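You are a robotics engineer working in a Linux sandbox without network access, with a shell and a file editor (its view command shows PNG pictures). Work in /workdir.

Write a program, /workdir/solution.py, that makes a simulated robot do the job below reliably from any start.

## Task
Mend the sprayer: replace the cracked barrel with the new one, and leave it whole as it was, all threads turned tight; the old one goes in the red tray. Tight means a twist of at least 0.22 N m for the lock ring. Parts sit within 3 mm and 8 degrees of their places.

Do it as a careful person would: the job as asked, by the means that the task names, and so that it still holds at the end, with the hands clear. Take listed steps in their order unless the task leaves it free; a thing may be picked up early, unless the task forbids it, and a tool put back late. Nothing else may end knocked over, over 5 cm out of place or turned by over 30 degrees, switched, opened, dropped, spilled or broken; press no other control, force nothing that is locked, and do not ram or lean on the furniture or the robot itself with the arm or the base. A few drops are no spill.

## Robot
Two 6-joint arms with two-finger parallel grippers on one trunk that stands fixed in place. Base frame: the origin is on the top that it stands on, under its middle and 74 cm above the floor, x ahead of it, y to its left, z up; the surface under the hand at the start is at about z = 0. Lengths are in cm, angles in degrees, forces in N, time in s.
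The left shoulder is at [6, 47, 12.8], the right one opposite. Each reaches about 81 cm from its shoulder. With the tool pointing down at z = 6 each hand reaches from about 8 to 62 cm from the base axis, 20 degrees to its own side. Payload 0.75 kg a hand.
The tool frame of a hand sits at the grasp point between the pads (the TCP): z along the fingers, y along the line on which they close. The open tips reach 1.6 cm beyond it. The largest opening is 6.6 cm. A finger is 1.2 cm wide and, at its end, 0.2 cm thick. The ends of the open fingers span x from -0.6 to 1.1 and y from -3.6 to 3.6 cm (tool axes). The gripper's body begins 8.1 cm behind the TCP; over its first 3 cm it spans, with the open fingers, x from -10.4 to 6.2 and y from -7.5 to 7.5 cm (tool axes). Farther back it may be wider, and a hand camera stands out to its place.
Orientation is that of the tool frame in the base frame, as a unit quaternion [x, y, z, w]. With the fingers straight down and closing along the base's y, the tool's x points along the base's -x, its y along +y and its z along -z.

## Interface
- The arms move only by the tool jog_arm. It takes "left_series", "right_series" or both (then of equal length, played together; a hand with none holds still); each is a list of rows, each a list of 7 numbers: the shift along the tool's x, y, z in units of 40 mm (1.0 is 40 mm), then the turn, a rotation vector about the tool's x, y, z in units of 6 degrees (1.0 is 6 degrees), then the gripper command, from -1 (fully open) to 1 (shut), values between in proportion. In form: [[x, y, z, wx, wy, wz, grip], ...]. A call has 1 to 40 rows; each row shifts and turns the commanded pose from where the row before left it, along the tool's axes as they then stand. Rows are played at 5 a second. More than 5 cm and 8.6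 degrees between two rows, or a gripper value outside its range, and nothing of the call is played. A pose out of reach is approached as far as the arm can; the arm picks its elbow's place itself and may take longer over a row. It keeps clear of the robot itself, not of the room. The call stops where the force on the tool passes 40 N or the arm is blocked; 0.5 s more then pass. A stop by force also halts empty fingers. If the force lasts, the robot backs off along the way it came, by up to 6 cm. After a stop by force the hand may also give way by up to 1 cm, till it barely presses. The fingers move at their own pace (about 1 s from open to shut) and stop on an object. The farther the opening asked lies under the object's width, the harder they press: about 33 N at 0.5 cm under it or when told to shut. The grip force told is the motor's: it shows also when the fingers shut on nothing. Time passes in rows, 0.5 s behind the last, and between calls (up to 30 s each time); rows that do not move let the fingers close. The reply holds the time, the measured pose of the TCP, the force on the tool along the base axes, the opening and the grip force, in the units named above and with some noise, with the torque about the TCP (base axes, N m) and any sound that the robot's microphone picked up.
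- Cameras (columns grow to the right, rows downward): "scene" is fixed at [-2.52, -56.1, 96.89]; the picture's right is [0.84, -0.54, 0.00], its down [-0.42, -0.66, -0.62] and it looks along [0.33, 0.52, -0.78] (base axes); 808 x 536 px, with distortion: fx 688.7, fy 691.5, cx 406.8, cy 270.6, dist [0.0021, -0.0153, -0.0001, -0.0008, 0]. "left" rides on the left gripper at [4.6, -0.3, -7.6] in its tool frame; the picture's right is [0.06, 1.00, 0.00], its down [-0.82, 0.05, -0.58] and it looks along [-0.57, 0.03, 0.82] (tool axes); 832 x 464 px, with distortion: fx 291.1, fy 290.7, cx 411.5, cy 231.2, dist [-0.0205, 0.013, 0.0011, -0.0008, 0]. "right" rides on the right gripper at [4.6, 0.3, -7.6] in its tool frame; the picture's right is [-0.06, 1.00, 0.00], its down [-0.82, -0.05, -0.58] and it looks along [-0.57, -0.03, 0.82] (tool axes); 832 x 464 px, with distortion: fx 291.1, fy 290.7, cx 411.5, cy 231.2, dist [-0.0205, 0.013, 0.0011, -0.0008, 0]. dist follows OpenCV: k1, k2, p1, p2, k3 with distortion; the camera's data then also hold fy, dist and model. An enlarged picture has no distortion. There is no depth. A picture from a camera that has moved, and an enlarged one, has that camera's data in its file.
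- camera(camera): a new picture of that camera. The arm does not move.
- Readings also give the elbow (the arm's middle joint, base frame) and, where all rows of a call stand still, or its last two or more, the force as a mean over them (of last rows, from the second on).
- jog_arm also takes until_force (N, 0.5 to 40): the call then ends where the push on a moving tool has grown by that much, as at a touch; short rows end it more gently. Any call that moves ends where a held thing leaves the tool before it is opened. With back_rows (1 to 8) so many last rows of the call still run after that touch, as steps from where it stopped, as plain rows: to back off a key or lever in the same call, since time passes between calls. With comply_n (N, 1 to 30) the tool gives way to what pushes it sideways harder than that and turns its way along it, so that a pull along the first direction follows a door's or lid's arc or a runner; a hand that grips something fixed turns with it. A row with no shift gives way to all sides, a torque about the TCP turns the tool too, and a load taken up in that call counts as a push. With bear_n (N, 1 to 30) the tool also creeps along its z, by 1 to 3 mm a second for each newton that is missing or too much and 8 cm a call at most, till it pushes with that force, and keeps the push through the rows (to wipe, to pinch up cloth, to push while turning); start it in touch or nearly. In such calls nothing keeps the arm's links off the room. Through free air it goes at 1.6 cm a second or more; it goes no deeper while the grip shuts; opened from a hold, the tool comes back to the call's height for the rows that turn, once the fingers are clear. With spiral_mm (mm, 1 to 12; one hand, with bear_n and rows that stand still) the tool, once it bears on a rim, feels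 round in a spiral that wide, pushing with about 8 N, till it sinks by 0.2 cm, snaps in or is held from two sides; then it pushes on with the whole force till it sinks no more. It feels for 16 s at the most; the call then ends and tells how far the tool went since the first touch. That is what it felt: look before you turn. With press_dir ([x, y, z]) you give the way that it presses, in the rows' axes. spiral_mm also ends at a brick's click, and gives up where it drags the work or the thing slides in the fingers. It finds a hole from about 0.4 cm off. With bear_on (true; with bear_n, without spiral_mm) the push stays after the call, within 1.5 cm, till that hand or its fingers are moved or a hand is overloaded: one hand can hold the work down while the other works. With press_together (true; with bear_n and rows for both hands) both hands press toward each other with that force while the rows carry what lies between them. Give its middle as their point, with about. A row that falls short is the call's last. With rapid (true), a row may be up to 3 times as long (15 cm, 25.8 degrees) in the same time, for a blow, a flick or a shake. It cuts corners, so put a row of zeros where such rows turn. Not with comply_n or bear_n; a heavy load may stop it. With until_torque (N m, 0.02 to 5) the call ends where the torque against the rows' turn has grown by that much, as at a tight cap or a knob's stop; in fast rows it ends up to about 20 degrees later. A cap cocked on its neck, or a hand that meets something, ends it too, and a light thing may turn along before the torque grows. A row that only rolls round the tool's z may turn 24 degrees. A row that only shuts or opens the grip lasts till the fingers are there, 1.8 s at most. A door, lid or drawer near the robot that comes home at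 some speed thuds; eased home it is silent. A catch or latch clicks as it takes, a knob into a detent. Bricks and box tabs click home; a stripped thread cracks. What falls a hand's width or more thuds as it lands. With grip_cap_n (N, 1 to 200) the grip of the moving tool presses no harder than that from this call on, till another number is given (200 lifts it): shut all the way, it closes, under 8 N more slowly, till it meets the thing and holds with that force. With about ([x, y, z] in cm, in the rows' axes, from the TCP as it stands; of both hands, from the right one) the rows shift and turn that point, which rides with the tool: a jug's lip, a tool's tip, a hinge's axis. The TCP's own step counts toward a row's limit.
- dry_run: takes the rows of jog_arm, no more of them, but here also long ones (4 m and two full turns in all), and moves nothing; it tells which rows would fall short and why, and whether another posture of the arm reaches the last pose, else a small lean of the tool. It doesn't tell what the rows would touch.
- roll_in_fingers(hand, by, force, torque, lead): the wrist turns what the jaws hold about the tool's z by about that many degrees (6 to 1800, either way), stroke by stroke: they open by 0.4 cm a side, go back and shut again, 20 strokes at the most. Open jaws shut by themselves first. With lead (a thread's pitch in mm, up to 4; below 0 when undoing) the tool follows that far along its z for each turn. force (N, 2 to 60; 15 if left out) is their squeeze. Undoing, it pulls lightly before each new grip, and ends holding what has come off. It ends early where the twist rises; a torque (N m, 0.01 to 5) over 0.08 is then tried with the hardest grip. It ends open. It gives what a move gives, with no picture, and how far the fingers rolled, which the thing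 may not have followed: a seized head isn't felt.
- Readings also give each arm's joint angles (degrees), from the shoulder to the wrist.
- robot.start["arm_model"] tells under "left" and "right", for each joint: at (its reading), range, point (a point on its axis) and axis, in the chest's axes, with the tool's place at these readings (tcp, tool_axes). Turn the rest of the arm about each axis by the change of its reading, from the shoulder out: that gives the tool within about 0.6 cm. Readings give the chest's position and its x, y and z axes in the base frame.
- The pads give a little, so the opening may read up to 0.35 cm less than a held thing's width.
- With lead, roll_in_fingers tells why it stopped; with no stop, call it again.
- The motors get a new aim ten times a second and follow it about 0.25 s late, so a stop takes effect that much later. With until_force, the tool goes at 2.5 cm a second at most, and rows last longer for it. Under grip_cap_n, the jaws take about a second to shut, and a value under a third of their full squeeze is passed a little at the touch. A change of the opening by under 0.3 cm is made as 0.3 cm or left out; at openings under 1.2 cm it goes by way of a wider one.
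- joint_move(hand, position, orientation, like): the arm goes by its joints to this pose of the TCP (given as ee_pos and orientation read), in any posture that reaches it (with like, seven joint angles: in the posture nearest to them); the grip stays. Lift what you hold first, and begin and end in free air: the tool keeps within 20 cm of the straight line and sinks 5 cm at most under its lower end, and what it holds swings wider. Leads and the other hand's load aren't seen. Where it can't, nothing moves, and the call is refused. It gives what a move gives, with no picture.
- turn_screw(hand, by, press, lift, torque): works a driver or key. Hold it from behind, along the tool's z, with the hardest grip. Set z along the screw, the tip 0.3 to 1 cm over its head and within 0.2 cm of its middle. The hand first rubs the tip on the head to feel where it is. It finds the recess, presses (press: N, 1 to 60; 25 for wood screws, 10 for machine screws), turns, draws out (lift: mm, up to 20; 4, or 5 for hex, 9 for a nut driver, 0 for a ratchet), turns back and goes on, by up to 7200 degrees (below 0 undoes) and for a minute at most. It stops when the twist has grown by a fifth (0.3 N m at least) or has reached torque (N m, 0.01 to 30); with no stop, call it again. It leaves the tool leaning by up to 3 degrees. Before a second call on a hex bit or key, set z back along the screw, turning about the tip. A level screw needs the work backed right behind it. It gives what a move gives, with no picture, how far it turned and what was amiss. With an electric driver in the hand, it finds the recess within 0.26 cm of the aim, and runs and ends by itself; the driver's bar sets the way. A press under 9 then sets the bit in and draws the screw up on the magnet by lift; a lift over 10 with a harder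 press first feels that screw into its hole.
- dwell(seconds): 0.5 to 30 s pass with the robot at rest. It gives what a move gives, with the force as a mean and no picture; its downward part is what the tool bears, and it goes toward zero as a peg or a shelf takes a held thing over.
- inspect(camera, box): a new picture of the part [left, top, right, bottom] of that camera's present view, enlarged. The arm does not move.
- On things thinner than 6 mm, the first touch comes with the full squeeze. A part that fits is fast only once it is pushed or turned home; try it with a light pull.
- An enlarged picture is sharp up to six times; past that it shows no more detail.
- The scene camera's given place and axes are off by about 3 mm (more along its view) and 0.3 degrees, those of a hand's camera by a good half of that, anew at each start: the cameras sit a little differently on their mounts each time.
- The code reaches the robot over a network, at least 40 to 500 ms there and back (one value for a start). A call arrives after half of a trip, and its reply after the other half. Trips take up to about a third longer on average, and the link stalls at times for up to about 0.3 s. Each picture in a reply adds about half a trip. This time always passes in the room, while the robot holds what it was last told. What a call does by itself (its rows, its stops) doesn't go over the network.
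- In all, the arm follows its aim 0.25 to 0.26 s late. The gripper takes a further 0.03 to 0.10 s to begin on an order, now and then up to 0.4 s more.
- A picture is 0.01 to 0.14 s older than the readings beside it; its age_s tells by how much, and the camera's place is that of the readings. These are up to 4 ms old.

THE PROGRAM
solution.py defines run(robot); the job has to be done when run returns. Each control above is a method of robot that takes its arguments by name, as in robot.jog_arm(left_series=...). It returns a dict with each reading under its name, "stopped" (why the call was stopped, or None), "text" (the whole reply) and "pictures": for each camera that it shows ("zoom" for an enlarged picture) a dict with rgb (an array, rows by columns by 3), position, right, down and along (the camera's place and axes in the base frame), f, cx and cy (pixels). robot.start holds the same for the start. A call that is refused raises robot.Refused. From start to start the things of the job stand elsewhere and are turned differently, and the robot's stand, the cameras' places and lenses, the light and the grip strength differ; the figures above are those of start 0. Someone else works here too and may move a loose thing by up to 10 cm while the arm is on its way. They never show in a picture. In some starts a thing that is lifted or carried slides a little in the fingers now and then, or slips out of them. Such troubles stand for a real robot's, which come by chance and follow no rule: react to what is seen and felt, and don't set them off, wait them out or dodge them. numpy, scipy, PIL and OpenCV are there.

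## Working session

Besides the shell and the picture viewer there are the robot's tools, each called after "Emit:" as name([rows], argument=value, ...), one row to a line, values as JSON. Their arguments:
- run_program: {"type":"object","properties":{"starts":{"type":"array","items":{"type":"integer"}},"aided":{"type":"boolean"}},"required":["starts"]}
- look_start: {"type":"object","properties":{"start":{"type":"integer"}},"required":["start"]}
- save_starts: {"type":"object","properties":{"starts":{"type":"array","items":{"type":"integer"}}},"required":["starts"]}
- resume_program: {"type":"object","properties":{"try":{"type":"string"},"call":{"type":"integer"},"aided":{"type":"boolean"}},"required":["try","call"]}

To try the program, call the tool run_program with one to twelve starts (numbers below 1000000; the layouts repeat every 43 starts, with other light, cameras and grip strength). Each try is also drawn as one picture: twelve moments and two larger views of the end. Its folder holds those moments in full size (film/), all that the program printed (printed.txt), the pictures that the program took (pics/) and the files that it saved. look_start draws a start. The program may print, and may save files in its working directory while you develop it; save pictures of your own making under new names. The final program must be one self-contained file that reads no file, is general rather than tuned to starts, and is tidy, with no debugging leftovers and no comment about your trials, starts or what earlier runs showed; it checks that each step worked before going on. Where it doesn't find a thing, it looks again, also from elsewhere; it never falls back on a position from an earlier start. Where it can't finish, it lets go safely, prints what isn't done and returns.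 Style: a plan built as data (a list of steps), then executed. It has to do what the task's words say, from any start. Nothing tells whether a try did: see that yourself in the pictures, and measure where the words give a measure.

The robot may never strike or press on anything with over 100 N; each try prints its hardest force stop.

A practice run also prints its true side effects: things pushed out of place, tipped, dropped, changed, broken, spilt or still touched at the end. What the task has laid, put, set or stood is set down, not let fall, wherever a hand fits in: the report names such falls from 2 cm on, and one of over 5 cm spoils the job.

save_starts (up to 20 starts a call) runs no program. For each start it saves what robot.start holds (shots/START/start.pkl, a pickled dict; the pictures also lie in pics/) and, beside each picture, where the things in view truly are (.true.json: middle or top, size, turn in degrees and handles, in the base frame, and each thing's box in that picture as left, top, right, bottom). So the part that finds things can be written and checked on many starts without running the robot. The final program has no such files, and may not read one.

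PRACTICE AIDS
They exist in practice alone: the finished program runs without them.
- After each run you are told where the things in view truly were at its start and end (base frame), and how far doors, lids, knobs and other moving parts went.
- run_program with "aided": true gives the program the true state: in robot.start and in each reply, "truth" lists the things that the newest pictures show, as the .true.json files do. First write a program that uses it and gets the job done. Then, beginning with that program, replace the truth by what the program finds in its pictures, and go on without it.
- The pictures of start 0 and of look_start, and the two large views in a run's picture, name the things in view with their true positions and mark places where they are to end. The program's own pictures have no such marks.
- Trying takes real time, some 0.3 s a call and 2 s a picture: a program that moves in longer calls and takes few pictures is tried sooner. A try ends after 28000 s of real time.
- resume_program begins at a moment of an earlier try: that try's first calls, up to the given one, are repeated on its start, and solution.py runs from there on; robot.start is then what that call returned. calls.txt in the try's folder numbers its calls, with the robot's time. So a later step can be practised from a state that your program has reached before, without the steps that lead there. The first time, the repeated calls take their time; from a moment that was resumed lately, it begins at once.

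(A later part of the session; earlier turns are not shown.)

Emit:
run_program(starts=[0,1,5], aided=true)

```text
start 0: the program ran to its end; ended at 680 s after 314 calls; force stops 0; side effects: none; picture: runs/016_start0/film.png
truly, at the start (base frame, cm): hand sprayer middle [31.4, 7.7, 7.9], turned -76.0 degrees; barrel middle [23.5, -10.9, 5.3], turned 38.0 degrees; dosing cup middle [31.4, 7.8, 18.5], turned -76.0 degrees; lock ring middle [31.4, 7.8, 15.9], turned -76.0 degrees; scrap top [37.3, 30.0, 0.4], turned -123.0 degrees; trap bucket middle [34.4, -40.0, 4.3], turned -90.0 degrees; lure basket middle [28.9, -57.5, 2.2], turned -90.0 degrees; red tray middle [37.3, 30.0, 1.2], turned -123.0 degrees; trap funnel middle [27.9, -25.0, 2.2], turned -90.0 degrees; leaflet middle [61.5, -40.0, 13.3], turned -90.0 degrees; trap roof middle [43.4, -25.0, 0.9], turned -90.0 degrees; leaflet middle [60.1, 5.3, 13.3], turned -91.0 degrees
truly, at the end (base frame, cm): hand sprayer middle [30.8, 8.6, 7.9], turned -71.0 degrees; dosing cup middle [30.8, 8.7, 18.5], turned -66.0 degrees; lock ring middle [30.8, 8.7, 15.9], turned 143.0 degrees; cracked barrel middle [37.4, 29.9, 5.7], turned 42.0 degrees; scrap top [37.3, 30.0, 0.4], turned -123.0 degrees; trap bucket middle [34.4, -40.0, 4.3], turned -90.0 degrees; lure basket middle [28.9, -57.5, 2.2], turned -90.0 degrees; red tray middle [37.3, 30.0, 1.2], turned -123.0 degrees; trap funnel middle [27.9, -25.0, 2.2], turned -90.0 degrees; leaflet middle [61.5, -40.0, 13.3], turned -90.0 degrees; trap roof middle [43.4, -25.0, 0.9], turned -90.0 degrees
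99 20.92 -0.17] y-60 t0.0> <[0.15 0.   2.7 ] y180 t180.0>
282  614.6   travel L <[16.06 20.79  9.53] y120 t180.0> off [ 0.29 -0.24  0.21] 0.6 q [-69.  -8. 125.   0.  63. -10.]
283  614.6   locate dosing cup q1.00 s1.00 [15.96 20.82  2.  ] y-60.1 t0.7 TRUE [15.9, 20.8, 2.1] y-81 t0
285  619.0   settle L 1 calls off [-0.02  0.03  0.04] 0.4
286  619.0   locate dosing cup q1.00 s1.00 [15.98 20.85  1.97] y-60.1 t0.4 TRUE [15.9, 20.8, 2.1] y-81 t0
288  623.6   settle L 1 calls off [ 0.03 -0.03  0.02] 0.2
289  626.2   shut L [10] None [16.09 20.73  2.59] w4.64 F[0.1 0.4 6.4] tw0.02 q6 -9.1
290  628.4  insert dosing cup 16.50
291  632.5   travel L <[33.74 16.17 25.56] y133 t179.8> off [0.02 0.07 0.52] 1.0 q [-48.  11.  70.  -1.  99.  -1.]
292  632.5   locate sprayer q0.95 s0.49 [33.79 16.12  7.85] y-71.1 t0.4 TRUE [33.7, 16.2, 7.9] y-71 t0
292  632.5   hold q0.91 s0.63 foot [0.06 0.08 2.63] axis [  0.22  -0.3  -57.3 ] mid [33.77 16.32 25.5 ] TRUE [33.7, 16.3, 25.5] y-67 t1
298  642.1   settle L 6 calls off [-0.03 -0.33  0.3 ] 0.5
299  642.1   locate sprayer q0.94 s0.51 [33.81 16.16  7.87] y-71.1 t0.4 TRUE [33.7, 16.2, 7.9] y-71 t0
299  642.1   hold q1.00 s0.64 foot [0.04 0.12 2.66] axis [  0.8   -0.47 -57.29] mid [33.71 16.04 23.77] TRUE [33.7, 16.0, 23.8] y-67 t1
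301  646.0   settle L 2 calls off [0.05 0.03 0.05] 0.4
302  651.1   bear L [4.00 4.00] 4.14 [33.74 16.31 19.13] w4.64 F[ 6.  -6.7  6.3] tw0.00 q6 -0.6
303  653.8   bear L [4.00 1.63] 0.04 [33.77 16.29 19.09] w4.64 F[ 6.5 -6.2  6.2] tw-0.05 q6 -0.5
304  655.4  open L [] None [33.79 16.29 19.09] w6.59 F[ 2.4 -1.1  1.8] tw-0.00 q6 -0.6
306  657.6  locate sprayer q0.92 s0.91 [33.76 16.13  7.85] y-71.1 t0.6 TRUE [33.7, 16.2, 7.9] y-71 t0
done: put on the dosing cup
306  657.6  === STEP 14 slide the sprayer back real 1129 s
306  657.6  go_home L
307  662.0   travel L <[29. 47. 33.] y180 t180.0> off [ 0.15 -0.01  0.02] 1.0 q [  1. -21.  91.  -1. 109.   0.]
307  662.0  hold_sprayer
308  663.4  shut R [200] None [36.08  8.55  9.37] w1.31 F[-6.7 -4.2  1.1] tw-0.03 q6 62.4
308  663.4  slide <[30.99  8.17  0.06] y-76 t0.0>
311  670.2  open R [5.00] None [33.28  0.51  9.23] w5.02 F[ 0.2  0.2 -0.5] tw-0.07 q6 49.5
done: slide the sprayer back
312  673.0  === STEP 15 take the hands clear real 1160 s
312  673.0  go_home L
312  673.0  go_home R
314  680.1   travel R <[ 29. -47.  33.] y180 t180.0> off [ 0.23 -0.01  0.1 ] 1.4 q [  0. -20.  90.  -0. 111.   0.]
done: take the hands clear
314  680.1  END real 1164 s cpu 25 s

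start 1: the program ran to its end; ended at 426 s after 211 calls; force stops 0; side effects: hs barrel is still touched; hs tank is still touched; picture: runs/016_start1/film.png
truly, at the start (base frame, cm): hand sprayer middle [25.2, 6.7, 7.9], turned -67.0 degrees; barrel middle [23.5, -9.2, 5.3], turned 162.0 degrees; dosing cup middle [25.2, 6.8, 18.5], turned -67.0 degrees; lock ring middle [25.2, 6.8, 15.9], turned -67.0 degrees; scrap top [31.3, 32.6, 0.4], turned -97.0 degrees; trap bucket middle [34.4, -40.0, 4.3], turned -90.0 degrees; lure basket middle [28.9, -57.5, 2.2], turned -90.0 degrees; red tray middle [31.3, 32.6, 1.2], turned -97.0 degrees; trap funnel middle [27.9, -25.0, 2.2], turned -90.0 degrees; leaflet middle [58.5, 15.3, 13.3], turned -99.0 degrees; leaflet middle [61.5, -40.0, 13.3], turned -90.0 degrees; trap roof middle [43.4, -25.0, 0.9], turned -90.0 degrees
truly, at the end (base frame, cm): hand sprayer middle [17.1, 7.1, 8.2], turned -78.0 degrees; barrel middle [17.2, 8.2, 23.9], turned 152.0 degrees; pump plunger middle [31.6, 46.5, 4.5], turned -5.0 degrees; dosing cup middle [31.6, 18.4, 2.1], turned -61.0 degrees; lock ring middle [28.2, 59.3, 1.3], turned 26.0 degrees; cracked barrel middle [31.7, 32.5, 5.7], turned 74.0 degrees; scrap top [31.3, 32.6, 0.4], turned -97.0 degrees; trap funnel middle [27.9, -25.0, 2.2], turned -90.0 degrees; trap roof middle [43.4, -25.0, 0.9], turned -90.0 degrees; red tray middle [31.3, 32.6, 1.2], turned -97.0 degrees; trap bucket middle [34.4, -40.0, 4.3], turned -90.0 degrees; leaflet middle [58.5, 15.3, 13.3], turned -99.0 degrees
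21] y-77.8 t3.8 TRUE [17.1, 7.1, 8.2] y-78 t4
188  383.1   hold q0.56 s0.90 foot [-0.13 -0.04 10.87] axis [  1.25   0.58 -57.28] mid [17.82  8.78 23.78] TRUE [17.0, 8.3, 23.9] y153 t4
193  389.4   settle L 5 calls off [-0.08 -0.02  0.25] 0.4
194  389.4   locate sprayer q0.97 s0.61 [17.85  7.52  8.19] y-77.7 t3.8 TRUE [17.1, 7.1, 8.2] y-78 t3
194  389.4   hold q0.62 s0.89 foot [-0.08 -0.06 10.86] axis [  1.17   0.49 -57.29] mid [17.87  8.67 23.22] TRUE [17.0, 8.2, 23.3] y153 t4
196  392.5   settle L 2 calls off [ 0.05 -0.04 -0.07] 0.2
197  397.4   bear L [4.00 4.00] 2.11 [17.99  8.9  25.43] w2.81 F[ 2.8 -9.7  8.3] tw0.06 q6 4.2
198  402.2   bear L [4.00 4.00] 0.02 [17.97  8.96 25.41] w2.81 F[ 1.4 -5.5  7.1] tw0.07 q6 4.2
200  404.2   locate sprayer q0.99 s0.61 [17.85  7.51  8.19] y-77.7 t3.4 TRUE [17.1, 7.0, 8.2] y-78 t3
200  404.2   hold q0.59 s0.90 foot [-0.31 -0.02 10.86] axis [  2.58   0.46 -57.24] mid [17.94  8.83 24.04] TRUE [17.1, 8.4, 24.2] y152 t5
201  406.4   settle L 1 calls off [0.13 0.05 0.09] 0.4
202  406.4   locate sprayer q1.00 s0.61 [17.84  7.49  8.2 ] y-77.7 t3.6 TRUE [17.1, 7.0, 8.2] y-78 t3
202  406.4   hold q0.66 s0.90 foot [-0.33 -0.11 10.83] axis [  2.64   0.9  -57.23] mid [18.06  8.54 23.07] TRUE [17.3, 8.1, 23.2] y152 t4
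208  414.4   settle L 6 calls off [ 0.02 -0.06 -0.02] 0.3
209  419.2   bear L [4.00 4.00] 2.13 [17.97  8.55 25.45] w2.81 F[ 1.  -3.3  4. ] tw0.03 q6 3.6
210  424.0   bear L [4.00 4.00] 0.03 [17.96  8.55 25.43] w2.81 F[ 1.  -6.4 12.9] tw0.03 q6 3.6
211  426.0   TROUBLE the new barrel doesn't go in
Traceback (most recent call last):
  File "solution.py", line 1683, in run
    carry_out(job, [(st[0], marked(k, st[1]), *st[2:]) for k, st in enumerate(PLAN)][first:UPTO])
    ~~~~~~~~~^^^^^^^^^^^^^^^^^^^^^^^^^^^^^^^^^^^^^^^^^^^^^^^^^^^^^^^^^^^^^^^^^^^^^^^^^^^^^^^^^^^^
  File "solution.py", line 1566, in carry_out
    action(job, *arguments)
    ~~~~~~^^^^^^^^^^^^^^^^^
  File "solution.py", line 1680, in g
    return getattr(job, action.__name__)(*a) if action.__name__ != 'g' else action(job, *a)
           ~~~~~~~~~~~~~~~~~~~~~~~~~~~~~^^^^
  File "solution.py", line 1500, in install
    self.insert(part, part.seat)
    ~~~~~~~~~~~^^^^^^^^^^^^^^^^^
  File "solution.py", line 1620, in g
    try: r = f(self, *a, **k)
             ~^^^^^^^^^^^^^^^
  File "solution.py", line 1490, in insert
    raise Trouble(f"the {part.name} doesn't go in")
<run_path>.Trouble: the new barrel doesn't go in

211  426.0  END real 653 s cpu 22 s

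start 5: the program ran to its end; ended at 57 s after 24 calls; force stops 0; side effects: hs barrel is still touched; picture: runs/016_start5/film.png
truly, at the start (base frame, cm): hand sprayer middle [31.3, 7.9, 7.9], turned -83.0 degrees; barrel middle [18.1, -6.4, 1.8], turned -87.0 degrees; dosing cup middle [31.3, 8.0, 18.5], turned -83.0 degrees; lock ring middle [31.3, 8.0, 15.9], turned -83.0 degrees; scrap top [32.6, 30.6, 0.4], turned -64.0 degrees; trap bucket middle [29.4, -40.0, 4.3], turned -90.0 degrees; red tray middle [32.6, 30.6, 1.2], turned -64.0 degrees; lure basket middle [23.9, -57.5, 2.2], turned -90.0 degrees; leaflet middle [54.6, 21.3, 13.3], turned -85.0 degrees; leaflet middle [56.5, -40.0, 13.3], turned -90.0 degrees; trap funnel middle [22.9, -25.0, 2.2], turned -90.0 degrees; trap roof middle [38.4, -25.0, 0.9], turned -90.0 degrees
truly, at the end (base frame, cm): hand sprayer middle [31.3, 7.9, 7.9], turned -83.0 degrees; barrel middle [18.2, -5.9, 4.7], turned -88.0 degrees; dosing cup middle [31.3, 8.0, 18.5], turned -83.0 degrees; lock ring middle [31.3, 8.0, 15.9], turned -83.0 degrees; scrap top [32.6, 30.6, 0.4], turned -64.0 degrees; trap funnel middle [22.9, -25.0, 2.2], turned -90.0 degrees; trap roof middle [38.4, -25.0, 0.9], turned -90.0 degrees; trap bucket middle [29.4, -40.0, 4.3], turned -90.0 degrees; lure basket middle [23.9, -57.5, 2.2], turned -90.0 degrees; leaflet middle [56.5, -40.0, 13.3], turned -90.0 degrees; red tray middle [32.6, 30.6, 1.2], turned -64.0 degrees
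d
 24   56.4     TROUBLE a move of the left arm was refused: it found no way there; nothing moved
Traceback (most recent call last):
  File "solution.py", line 855, in call
    reply = getattr(self.robot, control)(**arguments)
  File "solution.py", line 1591, in g
    try: r = f(**kw)
             ~^^^^^^
Refused: it found no way there; nothing moved

During handling of the above exception, another exception occurred:

Traceback (most recent call last):
  File "solution.py", line 1683, in run
    carry_out(job, [(st[0], marked(k, st[1]), *st[2:]) for k, st in enumerate(PLAN)][first:UPTO])
    ~~~~~~~~~^^^^^^^^^^^^^^^^^^^^^^^^^^^^^^^^^^^^^^^^^^^^^^^^^^^^^^^^^^^^^^^^^^^^^^^^^^^^^^^^^^^^
  File "solution.py", line 1566, in carry_out
    action(job, *arguments)
    ~~~~~~^^^^^^^^^^^^^^^^^
  File "solution.py", line 1680, in g
    return getattr(job, action.__name__)(*a) if action.__name__ != 'g' else action(job, *a)
           ~~~~~~~~~~~~~~~~~~~~~~~~~~~~~^^^^
  File "solution.py", line 1620, in g
    try: r = f(self, *a, **k)
             ~^^^^^^^^^^^^^^^
  File "solution.py", line 1276, in bring
    self.park(arm, tilt)
    ~~~~~~~~~^^^^^^^^^^^
  File "solution.py", line 1620, in g
    try: r = f(self, *a, **k)
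             ~^^^^^^^^^^^^^^^
  File "solution.py", line 1249, in park
    self.travel(arm, (place @ arm.hold.inverse()).raised(5))
    ~~~~~~~~~~~^^^^^^^^^^^^^^^^^^^^^^^^^^^^^^^^^^^^^^^^^^^^^
  File "solution.py", line 1043, in travel
    self.cross(arm, goal)
    ~~~~~~~~~~^^^^^^^^^^^
  File "solution.py", line 1620, in g
    try: r = f(self, *a, **k)
             ~^^^^^^^^^^^^^^^
  File "solution.py", line 1033, in cross
    arm.follow(corners, BRISK if arm.load else FAST)
    ~~~~~~~~~~^^^^^^^^^^^^^^^^^^^^^^^^^^^^^^^^^^^^^^
  File "solution.py", line 909, in follow
    stopped = self.call("joint_move", hand=self.side, position=aim.p.tolist(),
  File "solution.py", line 857, in call
    raise Trouble(f"a move of the {self.side} arm was refused: {refusal}")
<run_path>.Trouble: a move of the left arm was refused: it found no way there; nothing moved

 24   56.4  END real 55 s cpu 17 s
```

```bash
cd /workdir && awk '/STEP 6/,/STEP 13/' runs/016_start0/printed.txt | cut -c1-170
```

```text
 76  177.2  === STEP 6 unscrew the lock ring real 261 s
 76  177.2  hold_sprayer
 76  177.2  reach_for lock ring -135.00
 77  183.4   travel L <[33.25 16.14 23.5 ] y-2 t179.8> off [0.03 0.15 0.37] 1.4 q [-49.  10.  75.   2.  95. 133.]
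 78  183.4   locate sprayer q0.83 s0.93 [33.68 15.85  7.82] y-67.4 t0.7 TRUE [33.5, 16.0, 7.9] y-67 t0
 80  186.3   locate sprayer q0.83 s0.84 [33.69 15.88  7.83] y-67.4 t0.6 TRUE [33.5, 16.0, 7.9] y-67 t0
 83  192.2   settle L 2 calls off [ 0.03  0.07 -0.08] 0.1
 83  192.2  stroke -1
 84  193.5   open L [] None [33.43 16.13 16.46] w6.59 F[ 2.1 -1.8  3.5] tw0.01 q6 133.5
 85  194.8   roll L [1.47] False [33.42 16.13 16.38] w6.59 F[-1.4  1.   2.4] tw0.09 q6 134.7
 86  196.0   settle L 1 calls off [ 0.02  0.07 -0.22] 0.6
 87  198.1   shut L [200] None [33.37 16.14 16.35] w5.36 F[-1.9  0.7  0.9] tw-0.02 q6 133.9
 88  201.1  roll L [-30 3.00] False [33.14 15.91 16.38] w5.36 F[ 3.7 -4.9  7. ] tw-0.08 q6 104.3
 90  206.9  roll L [-239.23 14.00] False [33.11 16.05 16.55] w5.36 F[-2.4  2.2  2.6] tw-0.09 q6 -134.9
 90  206.9  stroke -1
 91  208.3   open L [] None [33.16 16.08 16.56] w6.55 F[-3.1  5.1 -1. ] tw0.01 q6 -135.3
 92  212.1   roll L [270.27] False [33.27 16.08 16.55] w6.55 F[-0.9 -0.1  0.3] tw0.05 q6 134.4
 94  214.5   settle L 2 calls off [ 0.   -0.02  0.06] 0.3
 95  216.7   shut L [200] None [33.38 16.03 17.03] w5.28 F[-2.3  2.8  0.3] tw-0.06 q6 133.4
 97  223.1  roll L [-268.43 14.00] False [33.24 15.67 17.23] w5.28 F[-1.9  0.2 -2.8] tw-0.02 q6 -134.7
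 97  223.1  stroke -1
 98  224.5   open L [] None [33.33 15.91 17.27] w6.57 F[-5.9  5.6 -4.2] tw0.01 q6 -134.9
 99  228.3   roll L [269.87] False [33.46 15.9  17.31] w6.57 F[-3.1  2.4 -1.4] tw0.02 q6 134.4
105  235.7   settle L 6 calls off [ 0.32 -0.09  0.23] 0.9
106  237.4   shut L [200] None [33.73 15.96 17.25] w5.24 F[-0.5  0.6  0.8] tw-0.02 q6 133.6
108  243.6  roll L [-268.63 14.00] False [33.34 15.42 17.45] w5.22 F[ 0.  -1.8 -1.7] tw-0.03 q6 -134.6
109  245.0  open L [] None [33.52 15.62 17.46] w6.59 F[ 3.  -4.2  2.4] tw0.02 q6 -135.4
done: unscrew the lock ring
110  247.2  === STEP 7 take off the lock ring real 402 s
110  247.2  draw_out lock ring
110  247.2   hold_sprayer
110  247.2   reach_for lock ring
111  252.3    travel L <[33.66 15.94 23.5 ] y133 t179.4> off [0.04 0.15 0.46] 0.5 q [-48.  10.  74.   0.  94.  -1.]
112  252.3    locate sprayer q0.81 s0.89 [33.44 15.65  7.85] y-65.3 t0.3 TRUE [33.4, 15.7, 7.9] y-65 t0
114  255.4    locate sprayer q0.79 s0.89 [33.43 15.67  7.83] y-65.3 t0.3 TRUE [33.4, 15.7, 7.9] y-65 t0
116  260.0    settle L 1 calls off [-0.02 -0.04  0.01] 0.3
117  261.8   shut L [200] None [33.42 15.62 17.07] w5.38 F[-1.5  2.2  2. ] tw0.00 q6 -1.7
118  264.0  park L
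119  270.6   travel L <[30.13 59.08  7.05] y-150 t180.0> off [ 0.27 -0.6  -0.28] 1.6 q [ 26.  -7. 131.  -2.  57.  -3.]
120  270.6   hold q0.86 s0.82 foot [ 0.14 -0.06  1.9 ] axis [  1.01  -0.39 -57.29] mid [30.29 58.32  6.17] TRUE [30.2, 58.4, 6.2] y94 t1
120  270.6   set_down L <[30. 59.  0.] y30 t0.0>
121  273.4    settle L 1 calls off [0.11 0.13 0.35] 1.1
122  277.9    bear L [3.00 3.50] 1.53 [30.21 59.36  1.91] w5.38 F[ 0.9  0.6 11.7] tw0.09 q6 -2.2
123  281.2    bear L [3.00 2.22] -0.00 [30.2  59.36  1.91] w5.38 F[ 0.  -0.1  7.5] tw0.08 q6 -1.9
124  282.6    open L [6.60] None [30.16 59.35  1.83] w6.57 F[0.7 1.  2.7] tw-0.00 q6 -1.9
done: take off the lock ring
125  284.9  === STEP 8 put the cracked barrel in the red tray real 472 s
125  284.9  draw_out cracked barrel
125  284.9   hold_sprayer
125  284.9   reach_for cracked barrel
126  289.1    travel L <[33.45 15.69 23.5 ] y133 t179.7> off [-0.01  0.22 -0.39] 1.8 q [-49.  11.  75.   2.  94.  -2.]
127  289.1    locate sprayer q0.82 s0.90 [33.24 15.74  7.8 ] y-65.1 t0.3 TRUE [33.2, 15.8, 7.9] y-64 t0
129  292.3    locate sprayer q0.82 s0.90 [33.26 15.74  7.82] y-65.0 t0.2 TRUE [33.2, 15.8, 7.9] y-64 t0
131  296.4    settle L 1 calls off [-0.05 -0.02 -0.19] 0.1
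132  298.4   shut L [200] None [33.27 15.72 17.82] w2.77 F[ 2.  -3.2  0.8] tw-0.03 q6 -1.9
134  306.8  travel L <[37.53 29.84 18.27] y-123 t180.0> off [ 0.15 -0.17  0.48] 0.9 q [-28.   0.  97.  -1.  82. -85.]
135  306.8  locate red tray q0.98 s0.85 [37.36 29.71  1.29] y56.6 t0.5 TRUE [37.3, 30.0, 1.2] y-123 t0
135  306.8  hold q0.90 s0.90 foot [ 0.17 -0.04 10.59] axis [  0.78  -0.   -57.29] mid [37.62 29.37 13.47] TRUE [37.6, 29.5, 13.5] y42 t1
135  306.8  set_down L <[37.36 29.71  0.37] y57 t0.0>
136  310.5   settle L 1 calls off [0.09 0.03 0.06] 0.3
137  314.8   bear L [3.00 3.50] 1.26 [37.65 30.04 10.96] w2.77 F[ 1.7 -0.5  5.2] tw-0.03 q6 -84.2
138  318.3   bear L [3.00 2.45] -0.00 [37.64 30.05 10.96] w2.77 F[ 2.1 -0.7  4.8] tw0.01 q6 -84.2
139  319.9   open L [5.75] None [37.58 30.09 10.84] w5.78 F[ 2.4 -1.3  3.4] tw-0.04 q6 -84.2
done: put the cracked barrel in the red tray
140  322.3  === STEP 9 put in the new barrel real 525 s
140  322.3  bring new barrel
140  322.3  hold_sprayer
140  322.3  pick_up L new barrel <[14.04  5.38 -0.27] y-75 t0.0> <[ 0.15  0.   10.9 ] y180 t180.0>
141  327.8   travel L <[14.08  5.24 17.63] y105 t180.0> off [ 0.27 -0.09  0.82] 1.8 q [-79.  13.  81.   2.  85.  -5.]
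142  327.8   locate new barrel q0.81 s1.00 [14.46  5.04  4.98] y-74.9 t0.2 TRUE [14.4, 5.1, 5.3] y129 t0
144  332.1   settle L 1 calls off [ 0.03 -0.05  0.05] 0.2
145  332.1   locate new barrel q0.73 s1.00 [14.5   5.07  5.04] y-74.9 t0.1 TRUE [14.4, 5.1, 5.3] y129 t0
147  336.3   settle L 1 calls off [ 0.02 -0.02  0.15] 0.1
148  338.2   shut L [200] None [14.55  4.96 10.62] w2.83 F[-0.3  1.5  4.1] tw-0.01 q6 -3.6
149  340.4  insert new barrel 7.30
150  344.9   travel L <[33.26 15.71 29.62] y133 t179.8> off [0.32 0.12 0.29] 1.4 q [-48.  14.  58.  -1. 108.  -2.]
151  344.9   locate sprayer q0.99 s0.60 [33.09 15.71  7.86] y-64.8 t0.2 TRUE [33.0, 15.8, 7.9] y-64 t0
151  344.9   hold q0.59 s0.90 foot [ 0.08 -0.   10.9 ] axis [  0.    0.4 -57.3] mid [33.47 15.82 24.31] TRUE [33.4, 15.9, 24.4] y154 t1
152  347.6   settle L 1 calls off [ 0.06 -0.08  0.03] 0.3
153  347.6   locate sprayer q0.98 s0.60 [33.06 15.74  7.85] y-64.8 t0.3 TRUE [33.0, 15.8, 7.9] y-64 t0
153  347.6   hold q0.60 s0.90 foot [ 0.16 -0.02 10.87] axis [ -0.17   0.24 -57.3 ] mid [32.99 15.8  22.71] TRUE [32.9, 15.8, 22.9] y154 t0
159  356.7   settle L 6 calls off [-0.06 -0.28  0.16] 0.7
160  361.8   bear L [4.00 4.00] 2.29 [33.14 15.55 25.2 ] w2.79 F[ 4.8 -5.2  8.4] tw0.03 q6 -2.6
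161  366.9   bear L [4.00 4.00] -0.00 [33.12 15.58 25.2 ] w2.79 F[ 5.8 -7.2 16.5] tw0.10 q6 -2.7
163  369.1   locate sprayer q0.97 s0.60 [32.91 15.87  7.86] y-65.2 t0.4 TRUE [32.9, 16.0, 7.9] y-65 t0
163  369.1   hold q0.57 s0.90 foot [ 0.46  0.06 10.84] axis [ -2.13   0.15 -57.26] mid [32.8  16.21 23.32] TRUE [32.7, 16.3, 23.5] y152 t3
167  375.5   settle L 4 calls off [-0.02  0.02  0.26] 0.5
168  375.5   locate sprayer q0.97 s0.59 [32.95 15.86  7.84] y-65.2 t0.2 TRUE [32.9, 15.9, 7.9] y-65 t0
168  375.5   hold q0.61 s0.90 foot [ 0.39  0.08 10.82] axis [ -2.18  -0.16 -57.26] mid [32.86 16.   22.94] TRUE [32.8, 16.1, 23.1] y153 t1
173  383.1   settle L 5 calls off [-0.07  0.03  0.09] 0.4
174  388.1   bear L [4.00 4.00] 2.13 [32.85 15.94 25.23] w2.79 F[ 5.7 -7.   7. ] tw0.00 q6 -2.4
175  393.2   bear L [4.00 4.00] 0.01 [32.81 15.99 25.22] w2.79 F[ 5.1 -5.8 16.2] tw0.07 q6 -2.6
177  395.5   locate sprayer q0.97 s0.60 [32.91 15.87  7.84] y-65.0 t0.2 TRUE [32.8, 16.0, 7.9] y-65 t0
177  395.5   hold q0.57 s0.90 foot [ 0.5   0.12 10.86] axis [ -2.53  -0.31 -57.24] mid [32.56 16.26 23.09] TRUE [32.5, 16.3, 23.2] y151 t1
183  404.3   settle L 6 calls off [ 0.1  -0.1   0.47] 0.9
184  404.3   locate sprayer q0.97 s0.60 [32.87 15.89  7.81] y-65.0 t0.0 TRUE [32.9, 15.9, 7.9] y-65 t0
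184  404.3   hold q0.62 s0.91 foot [ 0.66  0.12 11.06] axis [ -3.06  -0.27 -57.22] mid [32.9  15.91 22.9 ] TRUE [32.9, 16.0, 23.0] y151 t0
190  413.7   settle L 6 calls off [ 0.03 -0.13  0.16] 0.8
191  418.8   bear L [4.00 4.00] 4.76 [33.03 15.78 22.89] w2.77 F[  9.1 -11.6   5.1] tw0.01 q6 -2.1
192  423.8   bear L [4.00 4.00] 4.07 [33.09 15.79 18.82] w2.77 F[ 6.1 -5.   3.8] tw0.03 q6 -2.1
193  426.7   bear L [4.00 1.96] 0.79 [33.09 15.79 18.03] w2.77 F[ 2.  -2.6  4.9] tw-0.00 q6 -2.0
194  429.2   bear L [4.00 1.46] -0.00 [33.09 15.79 18.03] w2.77 F[ 2.8 -3.3  9.7] tw0.00 q6 -2.0
195  430.9  open L [] None [33.01 15.76 17.82] w6.57 F[ 1.6 -1.6  3.9] tw0.01 q6 -2.2
197  433.1  locate sprayer q0.82 s0.90 [33.11 15.82  7.82] y-65.0 t0.5 TRUE [33.1, 15.8, 7.9] y-64 t0
done: put in the new barrel
197  433.1  === STEP 10 start the lock ring on its thread real 659 s
197  433.1  bring lock ring
197  433.1  hold_sprayer
197  433.1  pick_up L lock ring <[30.09 59.21  0.01] y30 t0.0> <[0.15 0.   2.05] y180 t180.0>
198  438.5   travel L <[30.22 59.29  9.06] y-150 t180.0> off [ 0.26 -0.47 -0.39] 1.7 q [ 27.  -9. 128.  -2.  62.  -2.]
199  438.5   locate lock ring q0.89 s1.00 [30.13 59.17  1.27] y30.1 t0.9 TRUE [30.0, 59.3, 1.3] y94 t0
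201  442.6   settle L 1 calls off [-0.14  0.04 -0.11] 0.3
202  442.6   locate lock ring q0.88 s1.00 [30.09 59.24  1.33] y30.1 t0.2 TRUE [30.0, 59.3, 1.3] y94 t0
204  446.8   settle L 1 calls off [0.02 0.03 0.02] 0.2
205  448.9   shut L [200] None [30.18 59.33  2.02] w5.38 F[1.5 0.9 4. ] tw-0.03 q6 -3.2
206  451.1  insert lock ring 15.20 135.00
207  457.6   travel L <[33.07 15.96 22.87] y-92 t179.5> off [-0.15  0.14 -0.38] 2.1 q [ -50.   11.   77.    2.   94. -137.]
208  457.6   locate sprayer q0.84 s0.48 [33.12 15.6   7.83] y-64.5 t0.3 TRUE [33.1, 15.8, 7.9] y-64 t0
208  457.6   hold q0.90 s0.71 foot [ 0.24 -0.08  1.96] axis [  1.07  -0.55 -57.29] mid [33.01 15.86 21.83] TRUE [32.9, 16.0, 21.8] y152 t4
210  461.8   settle L 2 calls off [-0.01  0.05  0.05] 0.3
211  461.8   locate sprayer q0.93 s0.46 [33.15 15.61  7.85] y-64.8 t0.4 TRUE [33.1, 15.8, 7.9] y-64 t0
211  461.8   hold q0.90 s0.67 foot [ 0.23 -0.05  1.94] axis [  1.83   0.31 -57.27] mid [32.98 15.68 20.8 ] TRUE [32.9, 15.8, 20.7] y152 t1
212  464.5   settle L 1 calls off [-0.01  0.04  0.01] 0.5
213  469.1   bear L [4.00 3.76] 3.29 [32.97 16.22 17.2 ] w5.38 F[ 6.7 -7.8  7.8] tw-0.02 q6 -135.7
214  471.7   bear L [4.00 1.70] -0.00 [32.97 16.21 17.2 ] w5.38 F[ 6.9 -6.7  9.2] tw-0.04 q6 -135.6
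215  478.1  roll L [270 10.00] False [32.84 16.11 16.69] w5.38 F[ 3.6 -4.2  8.1] tw0.07 q6 133.8
done: start the lock ring on its thread
215  478.1  === STEP 11 turn the lock ring tight real 740 s
215  478.1  stroke 1
216  479.4   open L [] None [32.85 16.12 16.67] w6.57 F[-0.9  0.6  2.3] tw0.04 q6 133.9
217  483.2   roll L [-268.93] False [32.93 16.19 16.6 ] w6.57 F[ 0.9 -1.2  3.7] tw-0.04 q6 -134.5
223  492.1   settle L 6 calls off [ 0.08 -0.24  0.62] 0.6
224  494.0   shut L [200] None [33.15 15.62 17.6 ] w5.30 F[ 0.1 -0.3  0.2] tw0.03 q6 -136.8
225  504.8  roll L [270 10.00] False [33.37 15.84 17.54] w5.30 F[-3.4  5.9 -0.1] tw0.05 q6 132.6
225  504.8  stroke 1
226  506.2   open L [] None [33.31 15.76 17.54] w6.59 F[-5.2  4.7 -2.6] tw0.01 q6 132.7
227  510.0   roll L [-267.73] False [33.26 15.63 17.65] w6.59 F[-0.7  0.5 -0.2] tw0.04 q6 -134.4
229  512.9   settle L 2 calls off [-0.   -0.06  0.15] 0.3
230  515.1   shut L [200] None [33.11 15.92 16.87] w5.30 F[ 2.3 -2.6  6.3] tw-0.01 q6 -137.1
231  518.9  roll L [30 3.00] False [33.11 15.93 16.85] w5.30 F[ 2.3 -1.9  4. ] tw0.05 q6 -107.5
232  521.9  roll L [30 3.00] False [33.1  15.93 16.82] w5.30 F[ 1.2 -0.1  3. ] tw0.08 q6 -77.9
233  524.9  roll L [30 3.00] False [33.09 15.92 16.77] w5.30 F[ 2.1 -1.2  3. ] tw0.07 q6 -47.8
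234  527.9  roll L [30 3.00] False [33.05 15.9  16.74] w5.30 F[ 0.1 -0.1  0. ] tw0.07 q6 -17.6
235  530.9  roll L [30 3.00] False [33.03 15.88 16.71] w5.30 F[-3.2  3.6 -1. ] tw0.10 q6 12.2
236  534.0  roll L [30 3.00] False [33.01 15.87 16.68] w5.30 F[-3.   3.5 -0.1] tw0.07 q6 42.1
237  536.1     NOTE jog_arm ['stopped in row 5 (left hand): the torque grew by the amount asked; the commanded pose is now the measured one']
237  536.1  roll L [30 3.00] True [33.22 16.06 16.69] w5.28 F[ 1.3 -1.2  0.6] tw-0.24 q6 52.3
238  537.2  roll L [1.00] False [33.22 16.06 16.69] w5.28 F[ 2.3 -1.   1.3] tw-0.07 q6 52.3
239  538.5  roll L [1.00] False [33.22 16.06 16.69] w5.28 F[ 1.6 -2.1  1.9] tw0.06 q6 52.3
240  539.7  roll L [1.00] False [33.23 16.06 16.69] w5.28 F[ 1.  -2.6  1.4] tw0.21 q6 52.5
241  541.0  roll L [1.00] False [33.25 16.09 16.68] w5.28 F[-0.3  0.1 -0.7] tw0.29 q6 53.0
242  542.2  roll L [1.00] False [33.33 16.19 16.67] w5.28 F[0.9 0.3 1.2] tw0.21 q6 54.5
243  543.5  roll L [1.00] False [33.38 16.23 16.67] w5.28 F[1.  1.5 0. ] tw0.24 q6 55.2
244  544.6  roll L [1.00] False [33.45 16.25 16.68] w5.28 F[ 1.9 -1.7  1.8] tw0.32 q6 56.1
245  545.9  roll L [1.00] False [33.48 16.28 16.68] w5.28 F[ 1.6 -1.6  1.7] tw0.30 q6 56.8
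246  547.2  roll L [1.00] False [33.51 16.32 16.65] w5.26 F[ 0.9 -0.3  1.1] tw0.35 q6 57.7
247  548.4  roll L [1.00] False [33.55 16.36 16.65] w5.26 F[ 2.9 -0.1  0.9] tw0.37 q6 58.6
248  549.6  roll L [1.00] False [33.58 16.39 16.67] w5.24 F[1.5 0.5 0.5] tw0.43 q6 59.8
249  551.1  open L [] None [33.25 16.1  16.69] w6.55 F[-0.4 -1.3  0.4] tw-0.01 q6 62.2
251  553.4  locate sprayer q0.61 s0.82 [33.76 16.22  7.84] y-65.5 t0.3 TRUE [33.6, 16.3, 7.9] y-71 t0
done: turn the lock ring tight
251  553.4  === STEP 12 put in the plunger real 908 s
251  553.4  bring plunger
251  553.4  hold_sprayer
251  553.4  pick_up L plunger <[34.1  46.9  -0.21] y0 t0.0> <[0.15 0.   8.75] y180 t180.0>
252  558.9   travel L <[34.25 46.91 15.54] y-180 t180.0> off [-0.14 -0.24  0.52] 1.8 q [  0. -14. 118.  -2.  75.   1.]
253  558.9   locate plunger q1.00 s1.00 [34.13 46.82  4.16] y0.2 t0.5 TRUE [33.9, 46.9, 4.5] y-20 t0
255  563.2   settle L 1 calls off [0.02 0.01 0.07] 0.3
256  563.2   locate plunger q0.98 s1.00 [34.07 46.89  4.33] y0.2 t0.7 TRUE [33.9, 46.9, 4.5] y-20 t0
258  567.3   settle L 1 calls off [ 0.03 -0.04  0.02] 0.2
259  569.1   shut L [200] None [34.23 46.88  8.46] w2.68 F[ 4.  -0.4  5.4] tw-0.06 q6 -0.1
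260  571.3  insert plunger 10.90
261  576.5   travel L <[33.69 16.24 29.59] y133 t179.7> off [-0.28 -0.02  0.21] 1.5 q [-49.  13.  59.   2. 108.  -2.]
262  576.5   locate sprayer q0.91 s0.69 [33.66 16.17  7.87] y-71.2 t0.2 TRUE [33.6, 16.2, 7.9] y-71 t0
262  576.5   hold q0.94 s0.65 foot [0.15 0.09 8.51] axis [  0.42  -0.38 -57.3 ] mid [33.42 16.47 25.78] TRUE [33.4, 16.5, 25.9] y-67 t2
268  585.9   settle L 6 calls off [0.12 0.11 0.31] 0.6
269  585.9   locate sprayer q0.91 s0.68 [33.66 16.17  7.85] y-71.2 t0.3 TRUE [33.6, 16.2, 7.9] y-71 t0
269  585.9   hold q0.89 s0.67 foot [0.18 0.05 8.54] axis [  0.26  -0.39 -57.3 ] mid [33.7  16.42 24.24] TRUE [33.7, 16.5, 24.4] y-67 t1
275  594.6   settle L 6 calls off [ 0.   -0.08  0.23] 0.4
276  599.8   bear L [4.00 4.00] 5.14 [33.91 16.01 22.18] w2.68 F[  9.1 -10.5   4.6] tw-0.01 q6 -1.2
277  604.0   bear L [4.00 3.37] 2.58 [33.89 16.04 19.6 ] w2.68 F[ 6.5 -7.1  8.8] tw0.01 q6 -1.2
278  606.7   bear L [4.00 1.75] 0.01 [33.86 16.06 19.59] w2.68 F[ 1.6 -2.4  4.6] tw0.01 q6 -1.2
279  608.5  open L [] None [33.82 15.97 19.52] w6.57 F[ 4.3 -4.9  4.1] tw-0.01 q6 -0.8
281  610.8  locate sprayer q0.87 s0.90 [33.74 16.14  7.86] y-71.3 t0.2 TRUE [33.7, 16.2, 7.9] y-71 t0
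done: put in the plunger
281  610.8  === STEP 13 put on the dosing cup real 1020 s
```

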